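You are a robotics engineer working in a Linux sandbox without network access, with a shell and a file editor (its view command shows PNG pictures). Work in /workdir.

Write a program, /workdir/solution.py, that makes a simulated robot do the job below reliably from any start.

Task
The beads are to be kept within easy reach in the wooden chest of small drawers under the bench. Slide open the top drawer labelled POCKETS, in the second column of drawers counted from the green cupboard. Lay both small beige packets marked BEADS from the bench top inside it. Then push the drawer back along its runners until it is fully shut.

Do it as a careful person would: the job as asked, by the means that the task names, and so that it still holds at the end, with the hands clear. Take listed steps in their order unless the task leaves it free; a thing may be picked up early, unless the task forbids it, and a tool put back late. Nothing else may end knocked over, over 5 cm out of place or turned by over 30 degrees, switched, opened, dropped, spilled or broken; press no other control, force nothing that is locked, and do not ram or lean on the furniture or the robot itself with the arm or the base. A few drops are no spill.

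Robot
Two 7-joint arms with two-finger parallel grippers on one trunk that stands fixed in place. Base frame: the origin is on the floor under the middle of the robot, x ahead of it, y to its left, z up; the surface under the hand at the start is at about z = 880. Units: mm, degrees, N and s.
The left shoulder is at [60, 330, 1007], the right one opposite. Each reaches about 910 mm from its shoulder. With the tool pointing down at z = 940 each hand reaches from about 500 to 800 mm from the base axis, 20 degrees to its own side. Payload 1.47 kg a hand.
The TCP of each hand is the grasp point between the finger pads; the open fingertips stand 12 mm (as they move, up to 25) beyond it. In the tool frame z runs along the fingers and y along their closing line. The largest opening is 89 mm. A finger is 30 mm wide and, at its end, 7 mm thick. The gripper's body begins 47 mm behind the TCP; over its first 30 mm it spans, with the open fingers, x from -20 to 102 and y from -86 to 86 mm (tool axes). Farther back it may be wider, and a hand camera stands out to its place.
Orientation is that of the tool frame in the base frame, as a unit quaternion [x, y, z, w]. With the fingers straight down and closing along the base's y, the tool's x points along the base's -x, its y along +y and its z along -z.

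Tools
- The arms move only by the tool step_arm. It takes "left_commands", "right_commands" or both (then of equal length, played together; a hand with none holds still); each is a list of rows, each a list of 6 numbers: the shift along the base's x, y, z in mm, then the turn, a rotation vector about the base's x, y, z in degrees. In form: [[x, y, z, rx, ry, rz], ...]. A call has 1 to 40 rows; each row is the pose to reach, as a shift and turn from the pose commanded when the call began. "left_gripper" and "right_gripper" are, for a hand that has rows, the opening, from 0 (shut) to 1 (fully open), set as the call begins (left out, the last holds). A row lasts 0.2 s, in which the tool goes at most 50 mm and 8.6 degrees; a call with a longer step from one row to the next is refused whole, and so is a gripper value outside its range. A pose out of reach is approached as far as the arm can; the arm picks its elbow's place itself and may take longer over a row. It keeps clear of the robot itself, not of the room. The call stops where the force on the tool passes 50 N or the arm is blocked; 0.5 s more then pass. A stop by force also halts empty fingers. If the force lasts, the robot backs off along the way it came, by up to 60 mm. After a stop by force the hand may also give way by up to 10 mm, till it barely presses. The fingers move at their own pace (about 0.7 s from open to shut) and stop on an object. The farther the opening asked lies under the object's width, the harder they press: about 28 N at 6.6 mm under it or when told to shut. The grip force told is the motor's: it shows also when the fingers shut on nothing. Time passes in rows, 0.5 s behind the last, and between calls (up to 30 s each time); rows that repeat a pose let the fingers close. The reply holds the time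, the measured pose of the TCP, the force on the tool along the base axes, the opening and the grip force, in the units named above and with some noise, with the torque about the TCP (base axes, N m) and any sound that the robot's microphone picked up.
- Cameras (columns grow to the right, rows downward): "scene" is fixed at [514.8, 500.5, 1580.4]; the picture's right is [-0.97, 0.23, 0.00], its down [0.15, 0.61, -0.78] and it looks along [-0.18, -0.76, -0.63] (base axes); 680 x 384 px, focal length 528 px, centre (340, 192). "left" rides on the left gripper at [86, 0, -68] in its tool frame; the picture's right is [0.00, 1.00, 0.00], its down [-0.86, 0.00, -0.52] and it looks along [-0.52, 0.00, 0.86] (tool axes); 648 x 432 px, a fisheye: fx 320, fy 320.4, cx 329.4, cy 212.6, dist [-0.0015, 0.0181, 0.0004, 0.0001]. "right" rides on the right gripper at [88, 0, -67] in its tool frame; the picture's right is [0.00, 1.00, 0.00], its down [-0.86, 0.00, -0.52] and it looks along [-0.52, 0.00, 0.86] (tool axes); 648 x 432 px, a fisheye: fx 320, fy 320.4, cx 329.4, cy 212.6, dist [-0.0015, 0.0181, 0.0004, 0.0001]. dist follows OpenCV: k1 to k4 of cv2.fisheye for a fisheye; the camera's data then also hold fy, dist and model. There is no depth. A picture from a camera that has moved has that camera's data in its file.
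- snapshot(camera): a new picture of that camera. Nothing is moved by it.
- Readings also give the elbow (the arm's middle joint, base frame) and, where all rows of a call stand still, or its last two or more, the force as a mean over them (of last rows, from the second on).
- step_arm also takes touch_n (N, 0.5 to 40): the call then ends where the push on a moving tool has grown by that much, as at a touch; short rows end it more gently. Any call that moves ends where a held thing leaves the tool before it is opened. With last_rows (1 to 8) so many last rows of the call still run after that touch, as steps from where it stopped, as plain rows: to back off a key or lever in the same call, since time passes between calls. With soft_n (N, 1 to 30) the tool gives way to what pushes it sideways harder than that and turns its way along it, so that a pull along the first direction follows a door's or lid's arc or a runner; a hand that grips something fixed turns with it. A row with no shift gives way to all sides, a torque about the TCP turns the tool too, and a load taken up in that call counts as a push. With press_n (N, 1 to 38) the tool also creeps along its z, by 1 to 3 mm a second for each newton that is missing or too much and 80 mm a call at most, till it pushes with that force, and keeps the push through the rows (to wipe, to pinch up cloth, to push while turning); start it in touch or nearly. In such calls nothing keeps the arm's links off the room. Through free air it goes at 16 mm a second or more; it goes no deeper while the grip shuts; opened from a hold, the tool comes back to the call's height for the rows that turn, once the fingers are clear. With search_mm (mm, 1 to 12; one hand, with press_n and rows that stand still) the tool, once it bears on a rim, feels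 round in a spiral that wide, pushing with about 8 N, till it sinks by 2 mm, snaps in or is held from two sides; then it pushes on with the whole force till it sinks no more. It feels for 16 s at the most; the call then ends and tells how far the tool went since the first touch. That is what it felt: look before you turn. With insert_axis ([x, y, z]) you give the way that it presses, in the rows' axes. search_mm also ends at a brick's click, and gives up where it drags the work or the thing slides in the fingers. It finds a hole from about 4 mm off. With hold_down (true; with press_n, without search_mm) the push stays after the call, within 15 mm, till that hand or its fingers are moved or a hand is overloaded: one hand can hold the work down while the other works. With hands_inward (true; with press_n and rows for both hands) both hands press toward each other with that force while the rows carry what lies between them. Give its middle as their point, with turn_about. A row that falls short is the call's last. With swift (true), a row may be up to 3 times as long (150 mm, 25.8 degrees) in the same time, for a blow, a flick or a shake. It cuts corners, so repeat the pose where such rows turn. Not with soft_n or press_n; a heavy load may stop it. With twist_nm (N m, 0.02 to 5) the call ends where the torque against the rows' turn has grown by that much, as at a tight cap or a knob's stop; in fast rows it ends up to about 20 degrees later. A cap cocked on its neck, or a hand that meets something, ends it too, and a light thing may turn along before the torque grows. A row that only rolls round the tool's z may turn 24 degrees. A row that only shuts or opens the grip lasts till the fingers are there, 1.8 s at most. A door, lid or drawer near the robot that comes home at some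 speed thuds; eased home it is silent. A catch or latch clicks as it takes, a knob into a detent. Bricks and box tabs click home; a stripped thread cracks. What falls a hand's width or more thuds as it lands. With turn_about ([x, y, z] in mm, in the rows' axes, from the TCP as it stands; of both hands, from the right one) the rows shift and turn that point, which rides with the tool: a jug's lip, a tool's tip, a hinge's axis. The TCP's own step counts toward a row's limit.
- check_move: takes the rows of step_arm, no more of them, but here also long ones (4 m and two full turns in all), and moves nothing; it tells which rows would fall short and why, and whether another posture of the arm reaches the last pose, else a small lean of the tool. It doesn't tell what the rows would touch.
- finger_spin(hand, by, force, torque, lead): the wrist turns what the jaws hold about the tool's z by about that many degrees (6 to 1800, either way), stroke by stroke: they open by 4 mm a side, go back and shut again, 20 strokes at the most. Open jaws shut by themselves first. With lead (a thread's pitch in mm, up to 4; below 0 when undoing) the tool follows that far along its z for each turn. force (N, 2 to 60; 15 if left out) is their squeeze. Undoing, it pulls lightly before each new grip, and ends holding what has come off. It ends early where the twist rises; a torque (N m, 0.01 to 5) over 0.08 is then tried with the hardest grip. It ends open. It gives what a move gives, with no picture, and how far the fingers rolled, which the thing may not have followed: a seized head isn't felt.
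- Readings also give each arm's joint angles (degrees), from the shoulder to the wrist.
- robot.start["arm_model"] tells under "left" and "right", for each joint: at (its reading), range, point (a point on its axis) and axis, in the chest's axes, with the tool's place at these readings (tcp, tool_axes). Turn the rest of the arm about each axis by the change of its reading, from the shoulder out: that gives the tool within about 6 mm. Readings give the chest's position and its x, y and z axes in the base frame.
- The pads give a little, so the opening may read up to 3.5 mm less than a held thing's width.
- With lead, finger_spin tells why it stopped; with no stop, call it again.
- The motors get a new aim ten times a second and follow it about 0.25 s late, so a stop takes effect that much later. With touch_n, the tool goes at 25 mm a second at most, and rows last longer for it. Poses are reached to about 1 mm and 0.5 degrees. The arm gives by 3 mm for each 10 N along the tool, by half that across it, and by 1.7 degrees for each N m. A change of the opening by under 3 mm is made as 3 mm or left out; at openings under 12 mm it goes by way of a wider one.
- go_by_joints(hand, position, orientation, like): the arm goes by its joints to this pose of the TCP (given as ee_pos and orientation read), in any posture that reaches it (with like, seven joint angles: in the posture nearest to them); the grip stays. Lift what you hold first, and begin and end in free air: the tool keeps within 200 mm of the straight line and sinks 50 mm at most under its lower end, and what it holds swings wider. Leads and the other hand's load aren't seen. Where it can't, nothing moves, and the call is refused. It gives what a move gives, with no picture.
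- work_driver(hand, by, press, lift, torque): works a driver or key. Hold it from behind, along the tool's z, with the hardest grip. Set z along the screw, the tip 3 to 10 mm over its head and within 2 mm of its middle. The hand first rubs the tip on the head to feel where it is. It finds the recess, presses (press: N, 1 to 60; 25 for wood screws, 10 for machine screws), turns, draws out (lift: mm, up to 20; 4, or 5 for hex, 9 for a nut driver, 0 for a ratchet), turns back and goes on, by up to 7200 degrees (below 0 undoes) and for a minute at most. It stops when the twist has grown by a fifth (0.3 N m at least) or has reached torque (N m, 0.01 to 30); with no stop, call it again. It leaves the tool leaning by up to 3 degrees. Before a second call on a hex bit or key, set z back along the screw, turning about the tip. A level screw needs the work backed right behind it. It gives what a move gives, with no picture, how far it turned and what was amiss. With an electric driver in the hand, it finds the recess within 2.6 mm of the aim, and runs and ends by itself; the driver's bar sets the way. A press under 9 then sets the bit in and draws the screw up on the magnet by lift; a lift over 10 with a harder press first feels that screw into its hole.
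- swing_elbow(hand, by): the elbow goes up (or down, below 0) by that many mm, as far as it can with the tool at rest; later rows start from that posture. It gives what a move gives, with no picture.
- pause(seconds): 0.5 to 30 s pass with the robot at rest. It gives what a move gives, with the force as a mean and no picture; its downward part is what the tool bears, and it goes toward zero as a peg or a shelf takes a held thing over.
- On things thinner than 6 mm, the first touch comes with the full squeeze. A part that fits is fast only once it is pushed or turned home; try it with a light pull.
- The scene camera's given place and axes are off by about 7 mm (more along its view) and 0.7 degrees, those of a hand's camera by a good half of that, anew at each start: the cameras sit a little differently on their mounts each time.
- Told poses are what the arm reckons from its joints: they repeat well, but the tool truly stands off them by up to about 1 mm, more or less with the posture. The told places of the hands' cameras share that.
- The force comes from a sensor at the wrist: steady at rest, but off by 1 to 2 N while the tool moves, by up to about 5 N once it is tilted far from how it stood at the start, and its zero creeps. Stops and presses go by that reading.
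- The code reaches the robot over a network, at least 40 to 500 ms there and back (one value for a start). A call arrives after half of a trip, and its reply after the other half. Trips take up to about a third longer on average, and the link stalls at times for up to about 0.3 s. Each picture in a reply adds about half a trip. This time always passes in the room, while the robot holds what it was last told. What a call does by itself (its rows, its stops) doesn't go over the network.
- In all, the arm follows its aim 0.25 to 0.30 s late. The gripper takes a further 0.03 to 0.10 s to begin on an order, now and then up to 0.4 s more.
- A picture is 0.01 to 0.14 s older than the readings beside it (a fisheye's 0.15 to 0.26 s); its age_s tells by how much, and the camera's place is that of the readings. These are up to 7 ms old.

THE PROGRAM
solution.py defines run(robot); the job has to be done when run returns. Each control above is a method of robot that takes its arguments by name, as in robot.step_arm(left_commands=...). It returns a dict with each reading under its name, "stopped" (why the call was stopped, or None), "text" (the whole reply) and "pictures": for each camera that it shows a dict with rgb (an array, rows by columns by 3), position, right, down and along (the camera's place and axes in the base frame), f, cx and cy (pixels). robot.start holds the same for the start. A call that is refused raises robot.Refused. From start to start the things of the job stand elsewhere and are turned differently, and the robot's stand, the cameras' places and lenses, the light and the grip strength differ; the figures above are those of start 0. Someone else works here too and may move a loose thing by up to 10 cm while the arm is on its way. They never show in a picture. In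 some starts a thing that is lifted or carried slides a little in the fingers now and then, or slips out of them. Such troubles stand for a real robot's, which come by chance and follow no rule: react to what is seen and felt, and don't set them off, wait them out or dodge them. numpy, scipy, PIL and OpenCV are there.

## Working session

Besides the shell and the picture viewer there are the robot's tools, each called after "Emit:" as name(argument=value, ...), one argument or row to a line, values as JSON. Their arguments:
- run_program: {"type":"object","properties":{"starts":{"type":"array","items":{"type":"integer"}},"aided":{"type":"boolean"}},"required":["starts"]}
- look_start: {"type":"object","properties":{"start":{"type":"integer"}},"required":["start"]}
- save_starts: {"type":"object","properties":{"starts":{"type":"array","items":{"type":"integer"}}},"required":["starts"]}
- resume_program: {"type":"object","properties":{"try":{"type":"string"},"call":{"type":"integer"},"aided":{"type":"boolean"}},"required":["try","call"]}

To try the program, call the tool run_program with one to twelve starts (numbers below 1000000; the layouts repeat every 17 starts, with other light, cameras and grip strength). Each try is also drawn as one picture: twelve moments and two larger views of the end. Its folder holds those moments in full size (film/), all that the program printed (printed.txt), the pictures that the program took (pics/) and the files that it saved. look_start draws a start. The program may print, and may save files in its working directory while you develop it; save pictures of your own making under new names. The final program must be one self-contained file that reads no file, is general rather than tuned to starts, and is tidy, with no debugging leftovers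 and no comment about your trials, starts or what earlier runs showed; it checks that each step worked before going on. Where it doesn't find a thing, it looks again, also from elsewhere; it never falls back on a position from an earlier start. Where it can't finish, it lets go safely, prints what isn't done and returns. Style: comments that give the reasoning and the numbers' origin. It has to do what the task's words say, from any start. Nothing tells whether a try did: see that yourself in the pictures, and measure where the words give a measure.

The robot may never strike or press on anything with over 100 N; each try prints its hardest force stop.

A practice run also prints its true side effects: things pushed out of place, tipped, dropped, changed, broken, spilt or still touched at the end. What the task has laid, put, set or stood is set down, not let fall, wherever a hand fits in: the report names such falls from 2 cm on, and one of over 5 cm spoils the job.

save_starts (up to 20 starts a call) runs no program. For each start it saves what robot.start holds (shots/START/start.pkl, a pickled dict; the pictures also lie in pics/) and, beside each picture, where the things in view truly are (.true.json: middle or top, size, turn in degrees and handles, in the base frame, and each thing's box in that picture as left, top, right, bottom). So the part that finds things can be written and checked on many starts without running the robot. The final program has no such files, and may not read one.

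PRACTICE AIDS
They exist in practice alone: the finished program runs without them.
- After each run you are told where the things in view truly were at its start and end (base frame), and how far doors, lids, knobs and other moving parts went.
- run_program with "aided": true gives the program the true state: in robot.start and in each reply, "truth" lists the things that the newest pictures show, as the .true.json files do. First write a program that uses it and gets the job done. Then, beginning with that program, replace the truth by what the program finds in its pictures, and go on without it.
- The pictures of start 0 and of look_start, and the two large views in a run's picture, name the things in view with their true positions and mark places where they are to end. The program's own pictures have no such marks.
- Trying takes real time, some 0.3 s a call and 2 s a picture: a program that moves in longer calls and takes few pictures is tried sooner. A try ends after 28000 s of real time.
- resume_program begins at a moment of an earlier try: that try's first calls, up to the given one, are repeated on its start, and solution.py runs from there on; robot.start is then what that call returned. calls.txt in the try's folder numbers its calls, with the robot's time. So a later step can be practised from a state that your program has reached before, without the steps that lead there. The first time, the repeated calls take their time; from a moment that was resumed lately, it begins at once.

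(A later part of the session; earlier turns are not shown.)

Emit:
run_program(
  starts=[0,1,3,5,6,11,13,14],
)

```text
start 0: the program ran to its end; ended at 205 s after 108 calls; force stops 0; side effects: none; picture: runs/012_start0/film.png
truly, at the start (base frame, mm): pockets drawer middle [724.0, -415.0, 732.0], slid to 0.0 (shut 0.0, open 328.0); sealed beads packet middle [571.0, -325.0, 889.0], turned -169.0 degrees; sealed beads packet middle [513.0, -420.0, 889.0], turned -121.0 degrees; heat press power key middle [615.0, -516.0, 967.0], slid to -0.0 (shut 0.0, open 3.0); stiff felt sleeve middle [325.0, -651.0, 882.0], turned -135.0 degrees; heat press heat dial middle [686.0, -587.0, 975.0], turned to 60.0 degrees (shut 0.0, open 120.0)
truly, at the end (base frame, mm): pockets drawer middle [724.0, -415.0, 732.0], slid to 0.0 (shut 0.0, open 328.0); sealed beads packet middle [655.0, -418.0, 708.0], turned -135.0 degrees; sealed beads packet middle [728.0, -347.0, 708.0], turned -135.0 degrees; stiff felt sleeve middle [325.0, -651.0, 882.0], turned -135.0 degrees; stiff felt sleeve middle [170.0, -806.0, 882.0], turned -135.0 degrees; heat press power key middle [615.0, -516.0, 967.0], slid to -0.0 (shut 0.0, open 3.0); wax drawer middle [540.0, -599.0, 732.0], slid to 0.0 (shut 0.0, open 328.0); heat press heat dial middle [686.0, -587.0, 975.0], turned to 60.0 degrees (shut 0.0, open 120.0)
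truly, parts that move: pockets drawer slides from 0 (shut) to 328 (open) mm: 0 at the start, 0 to 272.3 on the way, 0 at the end; heat press power key slides from 0 (shut) to 3 (open) mm: -0 at the start, -0 to -0 on the way, -0 at the end; heat press heat dial turns from 0 (shut) to 120 (open) degrees: 60 at the start, 60 to 60 on the way, 60 at the end; wax drawer slides from 0 (shut) to 328 (open) mm: 0 at the start, 0 to 0 on the way, 0 at the end; collars drawer slides from 0 (shut) to 328 (open) mm: 0 at the start, 0 to 0 on the way, 0 at the end; hooks drawer slides from 0 (shut) to 328 (open) mm: 0 at the start, 0 to 0 on the way, 0 at the end; chalk drawer slides from 0 (shut) to 328 (open) mm: 0 at the start, 0 to 0 on the way, 0 at the end; polish drawer slides from 0 (shut) to 328 (open) mm: 0 at the start, 0 to 0 on the way, 0 at the end

start 1: the program ran to its end; ended at 223 s after 108 calls; force stops 0; side effects: none; picture: runs/012_start1/film.png
truly, at the start (base frame, mm): pockets drawer middle [755.0, 219.0, 732.0], slid to 0.0 (shut 0.0, open 328.0); sealed beads packet middle [661.0, 236.0, 889.0], turned -131.0 degrees; sealed beads packet middle [596.0, -79.0, 889.0], turned 73.0 degrees; transfer film middle [640.0, 590.0, 880.0], turned -90.0 degrees
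truly, at the end (base frame, mm): pockets drawer middle [755.0, 219.0, 732.0], slid to 0.0 (shut 0.0, open 328.0); sealed beads packet middle [708.0, 268.0, 708.0], turned -91.0 degrees; sealed beads packet middle [707.0, 170.0, 708.0], turned 89.0 degrees; transfer film middle [640.0, 690.0, 880.0], turned -90.0 degrees; transfer film middle [640.0, 590.0, 880.0], turned -90.0 degrees; dusty loafer middle [640.0, -780.0, 922.0], turned -180.0 degrees
truly, parts that move: pockets drawer slides from 0 (shut) to 328 (open) mm: 0 at the start, 0 to 268 on the way, 0 at the end; heat press power key slides from 0 (shut) to 3 (open) mm: -0 at the start, -0 to -0 on the way, -0 at the end; heat press heat dial turns from 0 (shut) to 120 (open) degrees: 60 at the start, 60 to 60 on the way, 60 at the end; wax drawer slides from 0 (shut) to 328 (open) mm: 0 at the start, 0 to 0 on the way, 0 at the end; collars drawer slides from 0 (shut) to 328 (open) mm: 0 at the start, 0 to 0 on the way, 0 at the end; hooks drawer slides from 0 (shut) to 328 (open) mm: 0 at the start, 0 to 0 on the way, 0 at the end; polish drawer slides from 0 (shut) to 328 (open) mm: 0 at the start, 0 to 0 on the way, 0 at the end; chalk drawer slides from 0 (shut) to 328 (open) mm: 0 at the start, 0 to 0 on the way, 0 at the end

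start 3: the program ran to its end; ended at 346 s after 204 calls; force stops 0; side effects: none; picture: runs/012_start3/film.png
truly, at the start (base frame, mm): pockets drawer middle [755.0, 169.0, 732.0], slid to 0.0 (shut 0.0, open 328.0); sealed beads packet middle [593.0, 74.0, 889.0], turned 88.0 degrees; sealed beads packet middle [733.0, -112.0, 889.0], turned 166.0 degrees; stiff felt sleeve middle [640.0, -280.0, 882.0], turned -90.0 degrees; heat press power key middle [750.0, 20.0, 967.0], slid to -0.0 (shut 0.0, open 3.0)
truly, at the end (base frame, mm): pockets drawer middle [755.0, 169.0, 732.0], slid to 0.0 (shut 0.0, open 328.0); sealed beads packet middle [707.0, 118.0, 708.0], turned 90.0 degrees; sealed beads packet middle [708.0, 219.0, 708.0], turned -91.0 degrees; transfer film middle [640.0, 640.0, 880.0], turned -90.0 degrees; transfer film middle [640.0, 540.0, 880.0], turned -90.0 degrees
truly, parts that move: pockets drawer slides from 0 (shut) to 328 (open) mm: 0 at the start, 0 to 268.7 on the way, 0 at the end; heat press power key slides from 0 (shut) to 3 (open) mm: -0 at the start, -0 to -0 on the way, -0 at the end; heat press heat dial turns from 0 (shut) to 120 (open) degrees: 60 at the start, 60 to 60 on the way, 60 at the end; collars drawer slides from 0 (shut) to 328 (open) mm: 0 at the start, 0 to 0 on the way, 0 at the end; wax drawer slides from 0 (shut) to 328 (open) mm: 0 at the start, 0 to 0 on the way, 0 at the end; hooks drawer slides from 0 (shut) to 328 (open) mm: 0 at the start, 0 to 0 on the way, 0 at the end; polish drawer slides from 0 (shut) to 328 (open) mm: 0 at the start, 0 to 0 on the way, 0 at the end; chalk drawer slides from 0 (shut) to 328 (open) mm: 0 at the start, 0 to 0 on the way, 0 at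 the end

start 5: the program ran to its end; ended at 228 s after 98 calls; force stops 0; side effects: none; picture: runs/012_start5/film.png
truly, at the start (base frame, mm): pockets drawer middle [755.0, 169.0, 732.0], slid to 0.0 (shut 0.0, open 328.0); sealed beads packet middle [644.0, 228.0, 889.0], turned 10.0 degrees; sealed beads packet middle [657.0, -106.0, 889.0], turned -164.0 degrees; heat press power key middle [750.0, 20.0, 967.0], slid to -0.0 (shut 0.0, open 3.0); stiff felt sleeve middle [640.0, -280.0, 882.0], turned -90.0 degrees
truly, at the end (base frame, mm): pockets drawer middle [755.0, 169.0, 732.0], slid to 0.0 (shut 0.0, open 328.0); sealed beads packet middle [708.0, 223.0, 708.0], turned 90.0 degrees; sealed beads packet middle [708.0, 122.0, 708.0], turned -90.0 degrees; snap fastener middle [620.0, 770.0, 883.0], turned 180.0 degrees; transfer film middle [640.0, 640.0, 880.0], turned -90.0 degrees; transfer film middle [640.0, 540.0, 880.0], turned -90.0 degrees
truly, parts that move: pockets drawer slides from 0 (shut) to 328 (open) mm: 0 at the start, 0 to 268.9 on the way, 0 at the end; heat press power key slides from 0 (shut) to 3 (open) mm: -0 at the start, -0 to -0 on the way, -0 at the end; heat press heat dial turns from 0 (shut) to 120 (open) degrees: 60 at the start, 60 to 60 on the way, 60 at the end; collars drawer slides from 0 (shut) to 328 (open) mm: 0 at the start, 0 to 0 on the way, 0 at the end; hooks drawer slides from 0 (shut) to 328 (open) mm: 0 at the start, 0 to 0 on the way, 0 at the end; wax drawer slides from 0 (shut) to 328 (open) mm: 0 at the start, 0 to 0 on the way, 0 at the end; chalk drawer slides from 0 (shut) to 328 (open) mm: 0 at the start, 0 to 0 on the way, 0 at the end; polish drawer slides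 from 0 (shut) to 328 (open) mm: 0 at the start, 0 to 0 on the way, 0 at the end

start 6: the program ran to its end; ended at 263 s after 108 calls; force stops 0; side effects: none; picture: runs/012_start6/film.png
truly, at the start (base frame, mm): pockets drawer middle [805.0, 169.0, 732.0], slid to 0.0 (shut 0.0, open 328.0); sealed beads packet middle [624.0, 28.0, 889.0], turned -165.0 degrees; sealed beads packet middle [615.0, -137.0, 889.0], turned 88.0 degrees; stiff felt sleeve middle [690.0, -280.0, 882.0], turned -90.0 degrees; heat press power key middle [800.0, 20.0, 967.0], slid to -0.0 (shut 0.0, open 3.0)
truly, at the end (base frame, mm): pockets drawer middle [805.0, 169.0, 732.0], slid to 0.0 (shut 0.0, open 328.0); sealed beads packet middle [756.0, 219.0, 708.0], turned -89.0 degrees; sealed beads packet middle [758.0, 119.0, 708.0], turned 90.0 degrees
truly, parts that move: pockets drawer slides from 0 (shut) to 328 (open) mm: 0 at the start, 0 to 268.2 on the way, 0 at the end; heat press power key slides from 0 (shut) to 3 (open) mm: -0 at the start, -0 to -0 on the way, -0 at the end; heat press heat dial turns from 0 (shut) to 120 (open) degrees: 60 at the start, 60 to 60 on the way, 60 at the end; collars drawer slides from 0 (shut) to 328 (open) mm: 0 at the start, 0 to 0 on the way, 0 at the end; wax drawer slides from 0 (shut) to 328 (open) mm: 0 at the start, 0 to 0 on the way, 0 at the end; hooks drawer slides from 0 (shut) to 328 (open) mm: 0 at the start, 0 to 0 on the way, 0 at the end; chalk drawer slides from 0 (shut) to 328 (open) mm: 0 at the start, 0 to 0 on the way, 0 at the end; polish drawer slides from 0 (shut) to 328 (open) mm: 0 at the start, 0 to 0 on the way, 0 at the end

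start 11: the program ran to its end; ended at 204 s after 99 calls; force stops 0; side effects: none; picture: runs/012_start11/film.png
truly, at the start (base frame, mm): pockets drawer middle [618.0, -450.0, 732.0], slid to 0.0 (shut 0.0, open 328.0); sealed beads packet middle [360.0, -445.0, 889.0], turned 74.0 degrees; sealed beads packet middle [287.0, -520.0, 889.0], turned 129.0 degrees; heat press power key middle [509.0, -552.0, 967.0], slid to -0.0 (shut 0.0, open 3.0); heat press heat dial middle [580.0, -622.0, 975.0], turned to 60.0 degrees (shut 0.0, open 120.0); transfer film middle [799.0, -106.0, 880.0], turned -135.0 degrees; stiff felt sleeve middle [219.0, -686.0, 882.0], turned -135.0 degrees
truly, at the end (base frame, mm): pockets drawer middle [618.0, -450.0, 732.0], slid to 0.1 (shut 0.0, open 328.0); stiff felt sleeve middle [219.0, -686.0, 882.0], turned -135.0 degrees; heat press power key middle [509.0, -552.0, 967.0], slid to -0.0 (shut 0.0, open 3.0); stiff felt sleeve middle [64.0, -841.0, 882.0], turned -135.0 degrees; heat press heat dial middle [580.0, -622.0, 975.0], turned to 60.0 degrees (shut 0.0, open 120.0); wax drawer middle [434.0, -634.0, 732.0], slid to 0.0 (shut 0.0, open 328.0)
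truly, parts that move: pockets drawer slides from 0 (shut) to 328 (open) mm: 0 at the start, 0 to 270 on the way, 0.1 at the end; heat press power key slides from 0 (shut) to 3 (open) mm: -0 at the start, -0 to -0 on the way, -0 at the end; heat press heat dial turns from 0 (shut) to 120 (open) degrees: 60 at the start, 60 to 60 on the way, 60 at the end; wax drawer slides from 0 (shut) to 328 (open) mm: 0 at the start, 0 to 0 on the way, 0 at the end; collars drawer slides from 0 (shut) to 328 (open) mm: 0 at the start, 0 to 0 on the way, 0 at the end; hooks drawer slides from 0 (shut) to 328 (open) mm: 0 at the start, 0 to 0 on the way, 0 at the end; polish drawer slides from 0 (shut) to 328 (open) mm: 0 at the start, 0 to 0 on the way, 0 at the end; chalk drawer slides from 0 (shut) to 328 (open) mm: 0 at the start, 0 to 0 on the way, 0 at the end

start 13: the program ran to its end; ended at 217 s after 102 calls; force stops 0; side effects: none; picture: runs/012_start13/film.png
truly, at the start (base frame, mm): pockets drawer middle [866.0, -132.0, 732.0], slid to 0.0 (shut 0.0, open 328.0); sealed beads packet middle [726.0, -1.0, 889.0], turned -159.0 degrees; sealed beads packet middle [631.0, -173.0, 889.0], turned -66.0 degrees; stiff felt sleeve middle [467.0, -368.0, 882.0], turned -135.0 degrees; heat press power key middle [757.0, -233.0, 967.0], slid to -0.0 (shut 0.0, open 3.0); stiff felt sleeve middle [311.0, -523.0, 882.0], turned -135.0 degrees
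truly, at the end (base frame, mm): pockets drawer middle [866.0, -132.0, 732.0], slid to 0.0 (shut 0.0, open 328.0); stiff felt sleeve middle [311.0, -523.0, 882.0], turned -135.0 degrees; dusty loafer middle [78.0, -757.0, 922.0], turned 135.0 degrees; shoe buffer power key middle [275.0, -897.0, 908.0], slid to -0.0 (shut 0.0, open 3.0); shoe buffer brush middle [262.0, -1039.0, 1050.0], turned to 0.0 degrees (shut 0.0, open 360.0); stiff felt sleeve middle [467.0, -368.0, 882.0], turned -135.0 degrees
truly, parts that move: pockets drawer slides from 0 (shut) to 328 (open) mm: 0 at the start, 0 to 272 on the way, 0 at the end; heat press power key slides from 0 (shut) to 3 (open) mm: -0 at the start, -0 to -0 on the way, -0 at the end; collars drawer slides from 0 (shut) to 328 (open) mm: 0 at the start, 0 to 0 on the way, 0 at the end; wax drawer slides from 0 (shut) to 328 (open) mm: 0 at the start, 0 to 0 on the way, 0 at the end; hooks drawer slides from 0 (shut) to 328 (open) mm: 0 at the start, 0 to 0 on the way, 0 at the end; chalk drawer slides from 0 (shut) to 328 (open) mm: 0 at the start, 0 to 0 on the way, 0 at the end; polish drawer slides from 0 (shut) to 328 (open) mm: 0 at the start, 0 to 0 on the way, 0 at the end; cuffs drawer slides from 0 (shut) to 328 (open) mm: 0 at the start, 0 to 0 on the way, 0 at the end

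start 14: the program ran to its end; ended at 218 s after 97 calls; force stops 0; side effects: none; picture: runs/012_start14/film.png
truly, at the start (base frame, mm): pockets drawer middle [755.0, 169.0, 732.0], slid to 0.0 (shut 0.0, open 328.0); sealed beads packet middle [746.0, -173.0, 889.0], turned 86.0 degrees; sealed beads packet middle [624.0, -59.0, 889.0], turned -153.0 degrees; stiff felt sleeve middle [640.0, -280.0, 882.0], turned -90.0 degrees; heat press power key middle [750.0, 20.0, 967.0], slid to -0.0 (shut 0.0, open 3.0); transfer film middle [640.0, 540.0, 880.0], turned -90.0 degrees
truly, at the end (base frame, mm): pockets drawer middle [755.0, 169.0, 732.0], slid to 0.0 (shut 0.0, open 328.0); sealed beads packet middle [708.0, 218.0, 708.0], turned 91.0 degrees; sealed beads packet middle [707.0, 118.0, 708.0], turned -90.0 degrees; snap fastener middle [620.0, 770.0, 883.0], turned -180.0 degrees; transfer film middle [640.0, 640.0, 880.0], turned -90.0 degrees; transfer film middle [640.0, 540.0, 880.0], turned -90.0 degrees
truly, parts that move: pockets drawer slides from 0 (shut) to 328 (open) mm: 0 at the start, 0 to 269.9 on the way, 0 at the end; heat press power key slides from 0 (shut) to 3 (open) mm: -0 at the start, -0 to -0 on the way, -0 at the end; heat press heat dial turns from 0 (shut) to 120 (open) degrees: 60 at the start, 60 to 60 on the way, 60 at the end; collars drawer slides from 0 (shut) to 328 (open) mm: 0 at the start, 0 to 0 on the way, 0 at the end; hooks drawer slides from 0 (shut) to 328 (open) mm: 0 at the start, 0 to 0 on the way, 0 at the end; wax drawer slides from 0 (shut) to 328 (open) mm: 0 at the start, 0 to 0 on the way, 0 at the end; polish drawer slides from 0 (shut) to 328 (open) mm: 0 at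 the start, 0 to 0 on the way, 0 at the end; chalk drawer slides from 0 (shut) to 328 (open) mm: 0 at the start, 0 to 0 on the way, 0 at the end
```

```bash
cd /workdir/dev; cat > brief.sh <<'E'
for d in /workdir/runs/$1_start*; do echo "== $(basename $d)"; grep -E "^(grip|plan|in drawer|Done|Not done|front|label [0-9])|left the tool|REFUSED|out of reach|blocked|passe" $d/log.txt | sed -E 's/^label ([0-9.]+).*/L\1/; s/^in drawer (.*)/D\1/; s/^Done.*/DONE/; s/ q\[[^]]*\]//; s/front felt /F/' | tr '\n' ';' | sed -E 's/D\[[^;]*\], [0-9]+, \([0-9.]+\)\), \([^;]*;/D2;/g; s/D\[\([^;]*;/D1;/g' | cut -c1-${2:-700}; echo; done
E
sh brief.sh 012 900; grep -E "^(packets|plan)|check_move" ../runs/012_start3/log.txt | cut -c1-170 | head -50
```

```text
== 012_start0
grip right (-1, 0) -25;L0.9;F3.88;plan 13 [  49. -154.] right ((-76.0), 0, 0, 50.0);D1;plan 0 [ 24. -45.] right ((56.00), 0, 0, -50.0);D2;L0.85;F-1.08;DONE;

== 012_start1
grip right (1, 15) -37;L0.87;F-1.19;plan 0 [  36. -304.] right ((73.99), 0, 0, -50.0);D1;plan 12 [103.  20.] left ((47.99), 0, 12, 50.0);plan 12 [101.  20.] left ((-131.0), 0, -12, 50.0);D2;L0.8;F0.02;DONE;

== 012_start11
grip left (-1, 0) -44;L0.9;F0.80;plan 13 [   9. -178.] right ((-62.00), 0, 0, 50.0);D1;plan 30 [   9. -283.] right ((-5.99), 0, -12, -50.0);D2;L0.84;F0.55;DONE;

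== 012_start13
grip left (1, 0) -46;L0.85;F-1.94;plan 2 [  61. -199.] right ((-19.99), 0, 0, -50.0);D1;plan 40 [ 5. -9.] right ((66.00), 0, 22, 50.0);D2;L0.83;F0.10;  [99] go_by_joints REFUSED it found no way there; nothing moved;DONE;

== 012_start14
grip right (1, 0) -51;L0.91;F0.07;plan 0 [  66. -226.] right ((26.99), 0, 0, -50.0);D1;plan 96 [ 186. -339.] right ((86.00), -8, 12, 50.0);D2;L0.84;F0.32;DONE;

== 012_start3
grip right (1, 0) -51;L0.9;F2.45;plan 0 [ 32. -96.] left ((88.99), 0, 0, -50.0);plan 0 [  5. -25.] left ((86.99), 0, 0, -50.0);D1;plan 48 [ 171. -282.] right ((-13.99), 0, 12, 50.0);plan 76 [ 173. -280.] right ((-14.00), 0, 22, 50.0);plan 83 [ 173. -280.] right ((-14.00), -8, 12, 50.0);plan 88 [ 173. -280.] right ((-14.00), -8, 22, 50.0);plan 90 [ 173. -280.] right ((-15.00), 0, 12, 50.0);plan 93 [ 173. -280.] right ((-14.00), 0, 30, 50.0);plan 96 [ 173. -280.] right ((-14.00), 8, 12, 50.0);D2;L0.87;F0.06;DONE;

== 012_start5
grip right (1, 0) -51;L0.91;F-4.80;plan 12 [80. 54.] left ((10.00), 0, 12, 50.0);D1;plan 36 [  96. -277.] right ((16.00), 0, 0, -50.0);D2;L0.84;F0.08;DONE;

== 012_start6
grip right (1, 0) -50;L0.9;F-7.03;plan 0 [  15. -142.] left ((15.00), 0, 0, 50.0);plan 0 [   6. -308.] right ((88.0), 0, 0, -50.0);D1;plan 12 [  86. -163.] right ((15.00), 0, 12, 50.0);D2;L0.87;F0.10;DONE;

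packets [([32.0, -96.0], 89, (0.86))]
packets [([171.0, -282.0], 166, (0.86))]
plan 0 [ 32. -96.] left ((88.99), 0, 0, -50.0)
packets [([36.0, -94.0], 88, (0.9))]
packets [([5.0, -25.0], 87, (0.79))]
plan 0 [  5. -25.] left ((86.99), 0, 0, -50.0)
packets [([4.0, -25.0], 87, (0.88))]
packets [([4.0, -25.0], 87, (0.81))]
plan 48 [ 171. -282.] right ((-13.99), 0, 12, 50.0)
packets [([175.0, -280.0], 166, (0.91))]
packets [([174.0, -280.0], 166, (0.9))]
packets [([173.0, -280.0], 166, (0.72))]
  [75] check_move right hand would fall short: row 4, 5, 6, 7, 8, 9 (row 4: the arm is stretched; short by 6.0 mm and 3.0 degrees; another posture of the arm reaches the 
plan 76 [ 173. -280.] right ((-14.00), 0, 22, 50.0)
packets [([175.0, -280.0], 166, (0.92))]
packets [([174.0, -280.0], 166, (0.86))]
packets [([173.0, -280.0], 166, (0.72))]
  [90] check_move right hand would fall short: row 5, 6, 7, 8, 9 (row 5: the arm is stretched; short by 26.0 mm and 12.0 degrees; another posture of the arm reaches the l
plan 83 [ 173. -280.] right ((-14.00), -8, 12, 50.0)
packets [([175.0, -280.0], 166, (0.92))]
packets [([175.0, -280.0], 166, (0.89))]
packets [([173.0, -280.0], 166, (0.72))]
  [105] check_move right hand would fall short: row 4, 5, 6, 7, 8, 9 (row 4: the arm is stretched; short by 8.0 mm and 3.0 degrees; another posture of the arm reaches the
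  [106] check_move right hand would fall short: row 4, 5, 6, 7, 8, 24, 25, 26 (row 4: the arm is stretched; short by 20.0 mm and 9.0 degrees; another posture of the arm r
plan 88 [ 173. -280.] right ((-14.00), -8, 22, 50.0)
packets [([175.0, -280.0], 166, (0.91))]
packets [([174.0, -280.0], 166, (0.85))]
packets [([173.0, -280.0], 165, (0.72))]
  [121] check_move right hand would fall short: row 4, 5, 6, 7, 8, 9 (row 4: the arm is stretched; short by 7.0 mm and 3.0 degrees; another posture of the arm reaches the
  [122] check_move right hand would fall short: row 4, 5, 6, 7, 8, 24, 25, 26 (row 4: the arm is stretched; short by 20.0 mm and 9.0 degrees; another posture of the arm r
plan 90 [ 173. -280.] right ((-15.00), 0, 12, 50.0)
packets [([175.0, -280.0], 166, (0.91))]
packets [([174.0, -280.0], 166, (0.89))]
packets [([173.0, -280.0], 166, (0.72))]
  [139] check_move right hand would fall short: row 4, 5, 6, 7, 8, 9 (row 4: the arm is stretched; short by 7.0 mm and 3.0 degrees; another posture of the arm reaches the
  [140] check_move right hand would fall short: row 4, 5, 6, 7, 8, 24, 25, 26 (row 4: the arm is stretched; short by 19.0 mm and 9.0 degrees; another posture of the arm r
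  [141] check_move right hand would fall short: row 4, 5, 6, 7, 8, 9, 10, 11, 12, 13, 14 (row 4: the arm is stretched; short by 26.0 mm and 12.0 degrees; another posture 
plan 93 [ 173. -280.] right ((-14.00), 0, 30, 50.0)
packets [([175.0, -280.0], 166, (0.9))]
packets [([174.0, -280.0], 166, (0.85))]
packets [([173.0, -280.0], 166, (0.71))]
  [156] check_move right hand would fall short: row 4, 5, 6, 7, 8, 9 (row 4: the arm is stretched; short by 8.0 mm and 3.0 degrees; another posture of the arm reaches the
  [157] check_move right hand would fall short: row 4, 5, 6, 7, 8, 24, 25, 26 (row 4: the arm is stretched; short by 20.0 mm and 9.0 degrees; another posture of the arm r
  [158] check_move right hand would fall short: row 4, 5, 6, 7, 8, 9, 10, 11, 12 (row 4: the arm is stretched; short by 26.0 mm and 12.0 degrees; another posture of the a
plan 96 [ 173. -280.] right ((-14.00), 8, 12, 50.0)
packets [([175.0, -280.0], 166, (0.93))]
packets [([174.0, -280.0], 166, (0.86))]
```

```bash
cd /workdir/runs; grep -n "plan 48" 012_start3/log.txt; sed -n '/^plan 48/,/^plan 83/p' 012_start3/log.txt | cut -c1-200 | head -40;  sed -n '/^plan 96/,/^in drawer/p' 012_start3/log.txt | cut -c1-200; tail -8 012_start13/log.txt | cut -c1-220
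```

```text
61:plan 48 [ 171. -282.] right ((-13.99), 0, 12, 50.0)
plan 48 [ 171. -282.] right ((-13.99), 0, 12, 50.0)
  [62] 128s r [706.3, -109.8, 1006.6] q[-2, 42, 41, 62, -35, 77, 49] F[0.3, 0.2, -0.2] w66.3/0
  [64] snap right
packets [([175.0, -280.0], 166, (0.91))]
  [65] 132s r [721.9, -110.0, 947.8] q[-2, 46, 38, 64, -36, 70, 50] F[0.3, 0.3, -0.2] w66.3/0
  [67] snap right
packets [([174.0, -280.0], 166, (0.9))]
  [68] 135s r [723.0, -110.2, 939.9] q[-2, 46, 38, 65, -37, 69, 50] F[0.3, 0.4, -0.3] w66.3/0
  [69] 137s r [727.6, -111.9, 922.1] q[-2, 48, 37, 65, -37, 67, 50] F[0.0, -0.3, 0.2] w66.3/0 stopped in row 9 (right hand): TOUCH
  [70] 139s r [709.4, -106.7, 1005.1] q[0, 42, 38, 60, -34, 77, 48] F[0.2, 0.2, -0.4] w66.3/0
  [72] 142s r [600.1, 167.5, 1050.2] q[14, 44, 51, 61, -39, 63, 14] F[0.1, 0.1, -0.1] w88.8/0
  [74] snap right
packets [([173.0, -280.0], 166, (0.72))]
  [75] check_move right hand would fall short: row 4, 5, 6, 7, 8, 9 (row 4: the arm is stretched; short by 6.0 mm and 3.0 degrees; another posture of the arm reaches the last pose)
plan 76 [ 173. -280.] right ((-14.00), 0, 22, 50.0)
  [77] 147s r [690.1, -102.1, 1002.4] q[-4, 31, 38, 82, -38, 61, 56] F[0.5, 0.5, -0.2] w66.0/0
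  [79] snap right
packets [([175.0, -280.0], 166, (0.92))]
  [80] 150s r [714.0, -107.9, 947.5] q[-3, 37, 35, 81, -42, 56, 58] F[0.2, 0.3, 0.1] w66.0/0
  [82] snap right
packets [([174.0, -280.0], 166, (0.86))]
  [83] 153s r [715.0, -108.3, 939.3] q[-3, 37, 34, 81, -42, 55, 58] F[0.2, 0.4, 0.0] w66.0/0
  [84] 155s r [721.2, -110.1, 927.1] q[-2, 39, 34, 81, -42, 54, 58] F[0.4, 0.1, -0.3] w66.0/0 stopped in row 7 (right hand): TOUCH
  [85] 157s r [690.9, -102.0, 1002.3] q[-3, 30, 36, 82, -37, 60, 56] F[0.3, 0.4, -0.2] w66.0/0
  [87] 159s r [600.7, 167.1, 1050.7] q[15, 44, 50, 62, -38, 63, 14] F[0.5, -0.3, 0.2] w88.8/0
  [89] snap right
packets [([173.0, -280.0], 166, (0.72))]
  [90] check_move right hand would fall short: row 5, 6, 7, 8, 9 (row 5: the arm is stretched; short by 26.0 mm and 12.0 degrees; another posture of the arm reaches the last pose)
plan 83 [ 173. -280.] right ((-14.00), -8, 12, 50.0)
plan 96 [ 173. -280.] right ((-14.00), 8, 12, 50.0)
  [160] 246s r [704.1, -121.4, 1007.6] q[-7, 34, 36, 73, -23, 65, 45] F[0.1, 0.4, 0.1] w66.0/0
  [162] snap right
packets [([175.0, -280.0], 166, (0.93))]
  [163] 250s r [720.3, -116.9, 950.8] q[-6, 40, 36, 74, -27, 59, 46] F[-0.1, 0.3, 0.2] w66.0/0
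  [165] snap right
packets [([174.0, -280.0], 166, (0.86))]
  [166] 253s r [721.2, -116.8, 943.0] q[-6, 41, 36, 74, -27, 58, 47] F[-0.2, 0.5, 0.3] w66.0/0
  [167] 256s r [728.7, -114.1, 912.3] q[-5, 44, 34, 74, -28, 55, 47] F[0.0, 0.4, 0.1] w66.0/0
  [168] 257s r [728.6, -114.2, 912.5] q[-5, 44, 34, 74, -28, 55, 47] F[-0.1, 0.1, 0.5] w50.4/16
  [169] 259s r [728.4, -114.7, 944.0] q[-5, 42, 35, 71, -27, 60, 46] F[-0.3, 0.6, -0.9] w50.4/17
  [170] 262s r [578.6, -113.4, 943.7] q[-19, 13, 45, 114, -15, 44, 48] F[0.1, 0.7, -0.3] w50.4/17
  [171] 266s r [560.1, 98.7, 944.2] q[-2, 42, 58, 86, -38, 59, -30] F[-0.1, 0.3, -0.3] w50.4/16
  [172] 268s r [439.8, 215.5, 943.7] q[16, 46, 57, 77, -34, 65, -18] F[-0.1, 0.8, -0.3] w50.4/16
  [173] 276s r [439.0, 216.4, 748.4] q[19, 60, 47, 85, -46, 45, -13] F[0.0, 0.5, -0.4] w50.4/16
  [174] 279s r [439.0, 216.0, 734.5] q[20, 62, 46, 84, -46, 44, -12] F[0.0, 0.6, 0.4] w50.4/16 stopped in row 11 (right hand): TOUCH
  [175] 281s r [439.0, 216.0, 734.5] q[20, 62, 46, 84, -46, 44, -12] F[-0.2, 0.4, 0.3] w59.7/0
  [176] 284s r [439.1, 216.1, 944.3] q[16, 46, 57, 77, -34, 65, -18] F[0.3, 0.6, 0.1] w59.1/0
  [177] 285s r [439.0, 215.9, 1000.5] q[18, 44, 57, 70, -32, 73, -20] F[-0.2, 0.5, 0.3] w59.7/0
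  [179] 288s r [414.1, 169.1, 1050.8] q[29, 21, 41, 87, -39, 71, 78] F[0.1, 0.4, 0.0] w88.8/0
  [181] snap right
in drawer [([-120.2, 50.0], 268, (0.9)), ([-120.2, -51.0], 90, (0.88))]
front felt 0.10
  [95] 205s l [643.4, 93.5, 812.6] q[-2, 33, 22, 113, 132, 25, -71] F[0.4, -0.8, -0.4] w28.3/0
  [96] 208s l [712.0, 164.9, 1019.5] q[16, 55, -8, 26, 7, 99, 58] F[-1.2, 0.3, 0.6] w28.3/0
  [98] 210s l [712.2, 164.9, 1019.5] q[16, 55, -8, 25, 6, 99, 58] F[0.1, 0.0, 0.0] w28.3/0
  [99] go_by_joints REFUSED it found no way there; nothing moved
  [101] 215s l [249.3, 659.6, 1060.0] q[-8, -28, -41, 121, -18, 81, 76] F[-0.2, -0.1, 0.2] w28.3/0
  [102] 217s l [250.5, 659.3, 1060.4] q[-66, -19, 5, 121, 2, 78, 58] F[-0.1, -0.1, -0.2] w28.3/0
Done: both packets were seen in the POCKETS drawer, and it was felt to be shut.
```

```bash
cd /workdir/dev; ls; cat build.sh brief.sh; cat parts/10_head.py parts/20_see.py
```

```text
T.npy
a.py
brief.sh
build.sh
calib.py
head.py
kin.py
lib.py
parts
sol.py
t1.py
t2.py
t3.py
t4.py
t5.py
t6.py
t7.py
cd /workdir/dev; cat parts/[1-8]*.py > /tmp/all.py; grep -v '^ *debug(' /tmp/all.py > sol.py
if [ "$1" = final ]; then cp sol.py ../solution.py; else cat /tmp/all.py parts/90_debug.py > ../solution.py; fi
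python3 -c "import sol"
for d in /workdir/runs/$1_start*; do echo "== $(basename $d)"; grep -E "^(grip|plan|in drawer|Done|Not done|front|label [0-9])|left the tool|REFUSED|out of reach|blocked|passe" $d/log.txt | sed -E 's/^label ([0-9.]+).*/L\1/; s/^in drawer (.*)/D\1/; s/^Done.*/DONE/; s/ q\[[^]]*\]//; s/front felt /F/' | tr '\n' ';' | sed -E 's/D\[[^;]*\], [0-9]+, \([0-9.]+\)\), \([^;]*;/D2;/g; s/D\[\([^;]*;/D1;/g' | cut -c1-${2:-700}; echo; done
"""Open the POCKETS drawer, lay both BEADS packets in it, and shut it again.

Everything is found with the two hand cameras and by touch; the scene camera is
not used, because the arms often block its view. Units are mm, degrees and N.

Most of the work is done in the *bench frame*: its origin lies on the floor under
the middle of the shut drawer's handle, x points into the bench, y to the left
along it and z up. A *pose* is (x, y, z, yaw, roll, pitch), see tool_axes().
"""
import itertools
from collections import namedtuple

import cv2
import numpy as np
from scipy.ndimage import map_coordinates, maximum_filter
from scipy.spatial.transform import Rotation

# Sizes of the furniture, measured by touch and in rectified pictures.
BENCH_Z = 880.0           # the bench top, as the task gives it
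BENCH_THICKNESS = 40.0
EDGE_X = -30.0            # the bench top overhangs the handle's bar
FRONT_X = 30.0            # the drawer's front stands this far behind the bar
COLUMN_PITCH = 260.5
LABEL_Z = 776.5           # labels of the top row
ROW_PITCH = 151.0
LABEL_SIZE = (70.0, 20.0)
BAR_Z = 743.0
BAR_THICKNESS = 10.0
FLOOR_Z = 699.0           # the drawer's floor
INNER_FRONT_X = 57.0      # inside of the drawer's front wall, from the bar
PACKET = (80.0, 50.0, 18.0)
TALLEST_Z = 985.0         # the heat press's dial, the tallest thing near the bench's front
CLEAR_Z = 1020.0          # with the TCP this high, the fingers pass over it

# Outline of an open finger as its own camera sees it (tool frame, the +y finger).
FINGER_OUTLINE = np.array([
    [-13.1, 43.9, -25.6], [-13.1, 44.3, 10.0], [14.9, 43.2, 8.0], [15.9, 46.0, 9.6],
    [15.9, 51.4, 9.5], [15.9, 51.5, -5.8], [15.9, 52.4, -7.4], [15.9, 52.6, -27.7]])
FULL_OPENING = 89.0

UP = np.array([0.0, 0.0, 1.0])


class Failed(Exception):
    """A step did not work, also when it was tried again."""


def heading(degrees):
    """The level unit vector at this angle from the x axis."""
    return np.array([np.cos(np.radians(degrees)), np.sin(np.radians(degrees)), 0.0])


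def wrap(degrees, period=360.0):
    return (degrees + period / 2) % period - period / 2


def tool_axes(yaw, roll, pitch):
    """The tool's axes as columns. With no roll or pitch the fingers point down and
    the camera stands out towards heading(yaw). Roll tips them along their closing
    line; pitch then turns them about that line, towards the camera."""
    return Rotation.from_euler("ZXY", [yaw, 180 + roll, pitch], degrees=True).as_matrix()


def tip_length(opening):
    """How far the fingertips stand beyond the TCP: they swing forward as they shut."""
    return float(np.interp(opening, [0, 30, 50, 64, 89], [24.2, 24.2, 22.5, 20.0, 12.0]))


def fingertips(angles, opening):
    """The outer corners of both fingertips, from the TCP, for a tool at these angles."""
    corners = itertools.product((-15, 15), (-opening / 2 - 7, opening / 2 + 7), [tip_length(opening)])
    return np.array(list(corners)) @ tool_axes(*angles).T


class Frame:
    """A level frame, placed in the base frame."""

    def __init__(self, origin=(0.0, 0.0, 0.0), yaw=0.0):
        self.origin, self.yaw = np.array(origin, float), yaw
        self.axes = np.column_stack([heading(yaw), heading(yaw + 90), UP])

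    def to_base(self, points):
        return np.asarray(points, float) @ self.axes.T + self.origin

    def from_base(self, points):
        return (np.asarray(points, float) - self.origin) @ self.axes

    def pose(self, point, yaw, roll=0.0, pitch=0.0):
        """A pose of this frame as a pose of the base frame."""
        return np.r_[self.to_base(point), yaw + self.yaw, roll, pitch]

    def shifted(self, x, y):
        return Frame(self.to_base([x, y, 0.0]), self.yaw)


# ----------------------------------------------------------------------------------
# Pictures
# ----------------------------------------------------------------------------------

class View:
    """One fisheye picture of a hand camera, with the hand's own parts masked."""

    def __init__(self, picture, tcp, axes, opening, mount_error=(0.0, 0.0, 0.0)):
        self.picture, self.tcp, self.axes = picture, tcp, axes
        self.position = picture["position"] + axes @ np.asarray(mount_error)
        self.camera_axes = np.column_stack([picture[k] for k in ("right", "down", "along")])
        # In logarithms, shade and exposure only add a constant.
        self.log = np.log(picture["rgb"].astype(np.float32) + 8)
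        self.clear = self._clear_pixels(opening)

    def project(self, points):
        x, y, z = np.moveaxis((points - self.position) @ self.camera_axes, -1, 0)
        off_axis = np.hypot(x, y) + 1e-9
        angle = np.arctan2(off_axis, z)
        bent = angle * np.polyval([*self.picture["dist"][::-1], 1.0], angle ** 2) / off_axis
        return np.stack([self.picture["cx"] + self.picture["f"] * bent * x,
                         self.picture["cy"] + self.picture["fy"] * bent * y], -1)

    def project_tool(self, points):
        return self.project(self.tcp + points @ self.axes.T)

    def _clear_pixels(self, opening):
        rows, columns = np.indices(self.log.shape[:2])
        # The lens's image circle ends about 350 px from its centre.
        radius = np.hypot(columns - self.picture["cx"], rows - self.picture["cy"])
        clear = (radius < 345).astype(np.float32)
        pad, tip = opening / 2, tip_length(opening)
        finger = ((-17, 18), (pad - 3, pad + 11), (tip - 42, tip))
        linkage = ((-17, 18), (pad - 3, pad + 45), (-70, tip - 38))
        body = ((-30, 30), (-5, 56), (-70, -42))
        for box, side in itertools.product((finger, linkage, body), (1, -1)):
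            corners = np.array(list(itertools.product(*box))) * [1, side, 1]
            cv2.fillConvexPoly(clear, cv2.convexHull(self.project_tool(corners).astype(np.int32)), 0)
        return clear

    def sample(self, points):
        """Log colours at a 2-D array of base-frame points, and which of them are seen."""
        pixels = self.project(points).astype(np.float32)
        return (cv2.remap(self.log, pixels, None, cv2.INTER_LINEAR, borderMode=cv2.BORDER_REPLICATE),
                cv2.remap(self.clear, pixels, None, cv2.INTER_LINEAR) > 0.99)


def paleness(colours):
    """Blue over red: about -0.6 on wood, -0.3 on a packet, 0 on a label, in any shade."""
    return colours[..., 2] - colours[..., 0]


def inkiness(colours):
    """Darkness of marks up to 13 pixels wide: print stays, and the hand's shadow goes."""
    return cv2.morphologyEx(colours[..., 1], cv2.MORPH_BLACKHAT,
                            cv2.getStructuringElement(cv2.MORPH_ELLIPSE, (13, 13)))


def span(low, high, step):
    return np.arange(low, high + step / 2, step, dtype=float)


def level_grid(xs, ys, z):
    """Points of a level plane as seen from above: x to the right, y growing with the row."""
    return np.stack(np.broadcast_arrays(xs[None, :], ys[:, None], float(z)), -1)


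def upright_grid(x, ys, zs):
    return np.stack(np.broadcast_arrays(float(x), ys[None, :], zs[:, None]), -1)


def mount_error(view):
    """How far the camera sits from its told place (tool axes), and how well that fits.

    The error is some 4 mm, too much for a 10 mm bar. The open black fingers are a
    target at a known place: the camera is shifted until their outline lies on a
    step from dark to bright all round.
    """
    points, tangents = [], []
    for side in (1, -1):
        outline = FINGER_OUTLINE * [1, side, 1]
        for a, b in zip(outline, outline[1:]):
            count = max(2, int(np.linalg.norm(b - a) / 1.5))
            points += [a + (b - a) * (i + 0.5) / count for i in range(count)]
            tangents += [(b - a) * side] * count
    points = np.array(points)
    tangents = view.project_tool(points + 0.01 * np.array(tangents)) - view.project_tool(points)
    outward = tangents[:, ::-1] * [1, -1] / np.linalg.norm(tangents, axis=1)[:, None]
    brightness = cv2.GaussianBlur(view.log.max(axis=2), (0, 0), 0.8)
    error = np.zeros(3)
    for step, count, pixels in ((1.5, 9, 3.0), (0.5, 4, 1.5), (0.2, 3, 1.5)):
        trials = error + step * np.array(list(itertools.product(range(-count, count + 1), repeat=3)))
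        at = view.project_tool(points - trials[:, None])
        outside, inside = (map_coordinates(brightness, (at + s * outward).T[::-1], order=1, mode="nearest")
                           for s in (pixels, -pixels))
        fits = np.tanh((outside - inside) / 0.5).mean(axis=0)
        error = trials[fits.argmax()]
    return error, fits.max()


def correlate(image, template, mask, noise):
    """Normalised correlation with a masked template, at every pixel. Contrast below
    `noise` scores low, so that blank wood matches nothing."""
    weights = (mask / mask.sum()).astype(np.float32)
    template = template - (template * weights).sum()
    template /= np.sqrt((template ** 2 * weights).sum())
    image = image - image.mean()
    variance = cv2.filter2D(image ** 2, -1, weights) - cv2.filter2D(image, -1, weights) ** 2
    return cv2.filter2D(image, -1, (template * weights).astype(np.float32)) / np.sqrt(
        np.maximum(variance, 0) + noise ** 2)


def inside(along, across, length, width, soft):
    """1 within a centred rectangle and 0 outside it, with an edge `soft` mm wide."""
    depth = np.minimum(length / 2 - np.abs(along), width / 2 - np.abs(across))
    return np.clip(0.5 + depth / soft, 0, 1)


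def lettering(word, along, up, length, height, blur):
    """Ink (0 to 1) of a centred word in bold capitals, at the given places of its label."""
    ink = np.zeros((200, 900), np.uint8)
    cv2.putText(ink, word, (20, 150), cv2.FONT_HERSHEY_SIMPLEX, 4, 255, 16)
    x, y, w, h = cv2.boundingRect(ink)
    ink = cv2.GaussianBlur(ink.astype(np.float32) / 255, (0, 0), blur * w / length, sigmaY=blur * h / height)
    return map_coordinates(ink, [y - 0.5 + h * (0.5 - up / height), x - 0.5 + w * (0.5 + along / length)], order=1)


# ----------------------------------------------------------------------------------
# Finding the bench, the drawer and the packets
# ----------------------------------------------------------------------------------

def edge_strength(views, yaw, distances):
    """How much each line across heading(yaw) looks like the bench's front edge.

    Going into the bench the picture turns brighter twice: from the shaded fronts
    to the board's face, and from that to its top. Steps are capped, so that length
    counts rather than contrast.
    """
    frame, strength = Frame(yaw=yaw), np.zeros(len(distances))
    for view in views:
        camera = frame.from_base(view.position)
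        for z in (BENCH_Z, BENCH_Z - BENCH_THICKNESS):
            line = frame.to_base(level_grid(distances, camera[1] + span(-400, 400, 20), z))
            (near, near_seen), (far, far_seen) = (view.sample(line + s * frame.axes[:, 0]) for s in (-2.5, 2.5))
            wood = paleness(far) < -0.15
            steps = np.tanh((far - near)[..., 0] / 0.15) * (near_seen & far_seen & wood)
            strength += steps.sum(axis=0) * ((distances > camera[0]) | (z == BENCH_Z))
    return strength


def find_bench(views):
    """A frame whose x axis meets the bench edge squarely at EDGE_X, or None."""
    yaw, distance = 0.0, 600.0
    for yaws, distances in ((span(-75, 75, 1.0), span(-400, 400, 4.0)),
                            (span(-1.5, 1.5, 0.1), span(-16, 16, 0.5))):
        table = np.array([edge_strength(views, yaw + a, distance + distances) for a in yaws])
        row, column = np.unravel_index(table.argmax(), table.shape)
        yaw, distance = yaw + yaws[row], distance + distances[column]
    # One edge seen over a third of the searched length is the least to go by.
    return Frame(heading(yaw) * (distance - EDGE_X), yaw) if table.max() > 14 else None


def find_column(views, bench):
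    """y of the second column of drawers from the green cupboard, or None.

    The white labels give the columns' places, and the colour of the fronts tells
    where the cupboard ends and the chest begins.
    """
    step = 2.0
    ys, zs = span(-1400, 1400, step), span(420, 800, step)
    rows = [np.abs(zs - (LABEL_Z - i * ROW_PITCH)).argmin() for i in range(3)]
    along, up = np.meshgrid(span(-50, 50, step), span(-18, 18, step))
    label = inside(along, up, *LABEL_SIZE, soft=6)
    labels, green, wood, seen = np.zeros((4, len(ys)))
    for view in views:
        if bench.from_base(view.position)[0] > EDGE_X - 100:
            continue  # the bench top hides the fronts from here
        colours, clear = view.sample(bench.to_base(upright_grid(FRONT_X, ys, zs)))
        match = correlate(paleness(colours), label, np.ones_like(label), 0.05) * clear
        labels += (np.maximum(maximum_filter(match, (9, 1))[rows], 0) ** 2).sum(axis=0)
        clear &= (zs < 680)[:, None]  # higher up, the overhang may be in the way
        greenness = colours[..., 1] - colours[..., 0]
        green += ((greenness > -0.06) & clear).sum(axis=0)
        wood += ((greenness < -0.13) & clear).sum(axis=0)
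        seen += clear.sum(axis=0)

    def share(counts, low, high):
        part = (ys > min(low, high)) & (ys < max(low, high))
        return counts[part].sum() / (seen[part].sum() + 1000)

    comb = sum(np.interp(ys + i * COLUMN_PITCH, ys, labels) for i in range(-5, 6))
    phase = ys[np.where(np.abs(ys) <= COLUMN_PITCH / 2, comb, 0).argmax()]
    best, found = 0.0, None
    for y, towards in itertools.product(phase + COLUMN_PITCH * span(-3, 3, 1), (-1, 1)):
        border = y + towards * 1.5 * COLUMN_PITCH
        cupboard, chest = share(green, border, border + towards * 400), share(wood, y, border)
        if min(cupboard, chest) > 0.4 and cupboard + chest > best:
            best, found = cupboard + chest, y
    return found


def find_label(view, bench, front):
    """The middle of the POCKETS label on a drawer front within 40 mm of x = front, or None.

    The label's height is known, so the line of sight to it tells how far out the
    drawer stands.
    """
    step = 0.7
    along, up = np.meshgrid(span(42, -42, -step), span(-14, 14, step))  # it reads towards -y
    paper = inside(along, up, *LABEL_SIZE, soft=2)
    ink = lettering("POCKETS", along, up, 58.5, 9.0, 0.8)
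    best, point = 0.0, None
    for x in front + span(-40, 40, 5):
        grid = upright_grid(x, span(-90, 90, step), LABEL_Z + span(-28, 28, step))
        colours, clear = view.sample(bench.to_base(grid))
        is_label = clear & (correlate(paleness(colours), paper, np.ones_like(paper), 0.02) > 0.6)
        # Only the band of the letters is compared, or any word would fit fairly well.
        match = correlate(inkiness(colours), ink, inside(along, up, 66, 9, 1), 0.02) * is_label
        if match.max() > best:
            best, point = match.max(), grid[np.unravel_index(match.argmax(), match.shape)]
    debug("label", round(best, 2), point)
    if best < 0.55:  # POCKETS scores about 0.85, the other labels under 0.4
        return None
    camera = bench.from_base(view.position)
    return camera + (point - camera) * (LABEL_Z - camera[2]) / (point[2] - camera[2])


def is_covered(views, bench, points):
    """Which points lie above a part of the bench that was seen, but never as bare wood."""
    ground = bench.to_base(points * [1, 1, 0] + BENCH_Z * UP)[None]
    seen, bare = np.zeros(len(points), bool), points[:, 0] < EDGE_X + 10
    for view in (view for view in views if view.position[2] > TALLEST_Z):
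        (colours,), (clear,) = view.sample(ground)
        # The press is grey or red: paler than wood, or with far less green.
        wood = (paleness(colours) < -0.25) & (colours[:, 1] - colours[:, 0] > -0.45)
        seen, bare = seen | clear, bare | (clear & wood)
    return seen & ~bare


Packet = namedtuple("Packet", "centre yaw score")


def packet_matches(colours, step, yaws):
    """Matches, at every step-th pixel of a level 1 mm grid, with a packet whose length
    lies along each of the yaws: a pale top, a white label of 67 x 32 mm, and on that the
    word, 55 x 11 mm and 4 mm off the middle. Both colour and word have to fit."""
    pale, dark = (cv2.GaussianBlur(image, (0, 0), 0.7 * step)[::step, ::step]
                  for image in (paleness(colours), inkiness(colours)))
    x, y = np.meshgrid(*[span(-60, 60, step)] * 2)
    length, width, _ = PACKET
    matches = []
    for c, s, _ in map(heading, yaws):
        along, up = c * x + s * y, c * y - s * x
        top = inside(along, up, length, width, 3) + inside(along, up, 67, 32, 3)
        colour = correlate(pale, top, inside(along, up, length + 14, width + 14, step), 0.02)
        ink = lettering("BEADS", along, up - 4, 55, 11, step)
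        word = correlate(dark, ink, inside(along, up, 66, 31, step), 0.02)
        matches.append(np.sqrt(np.maximum(colour, 0) * np.maximum(word, 0)))
    return np.array(matches)


def find_packets(view, bench, xs, ys, floor):
    """The packets that lie at height `floor` within the ranges xs and ys, best first."""
    grid = level_grid(span(xs[0] - 40, xs[1] + 40, 1), span(ys[0] - 40, ys[1] + 40, 1), floor + PACKET[2])
    colours, clear = view.sample(bench.to_base(grid))
    yaws = span(0, 350, 10)
    matches = packet_matches(colours, 2, yaws)
    best = np.pad((matches.max(axis=0) * clear[::2, ::2])[20:-20, 20:-20], 20)
    packets = []
    for row, column in np.argwhere((best == maximum_filter(best, 21)) & (best > 0.55)):
        close = level_grid(span(-56, 56, 1), span(-56, 56, 1), 0) + grid[2 * row, 2 * column]
        near = yaws[matches[:, row, column].argmax()] + span(-8, 8, 1)
        fine = packet_matches(view.sample(bench.to_base(close))[0], 1, near)[:, 50:63, 50:63]
        turn, i, j = np.unravel_index(fine.argmax(), fine.shape)
        if fine.max() > 0.68:  # packets score about 0.85; felt, film and the press under 0.6
            packets.append(Packet(close[50 + i, 50 + j], near[turn], fine.max()))
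    return sorted(packets, key=lambda packet: -packet.score)
```

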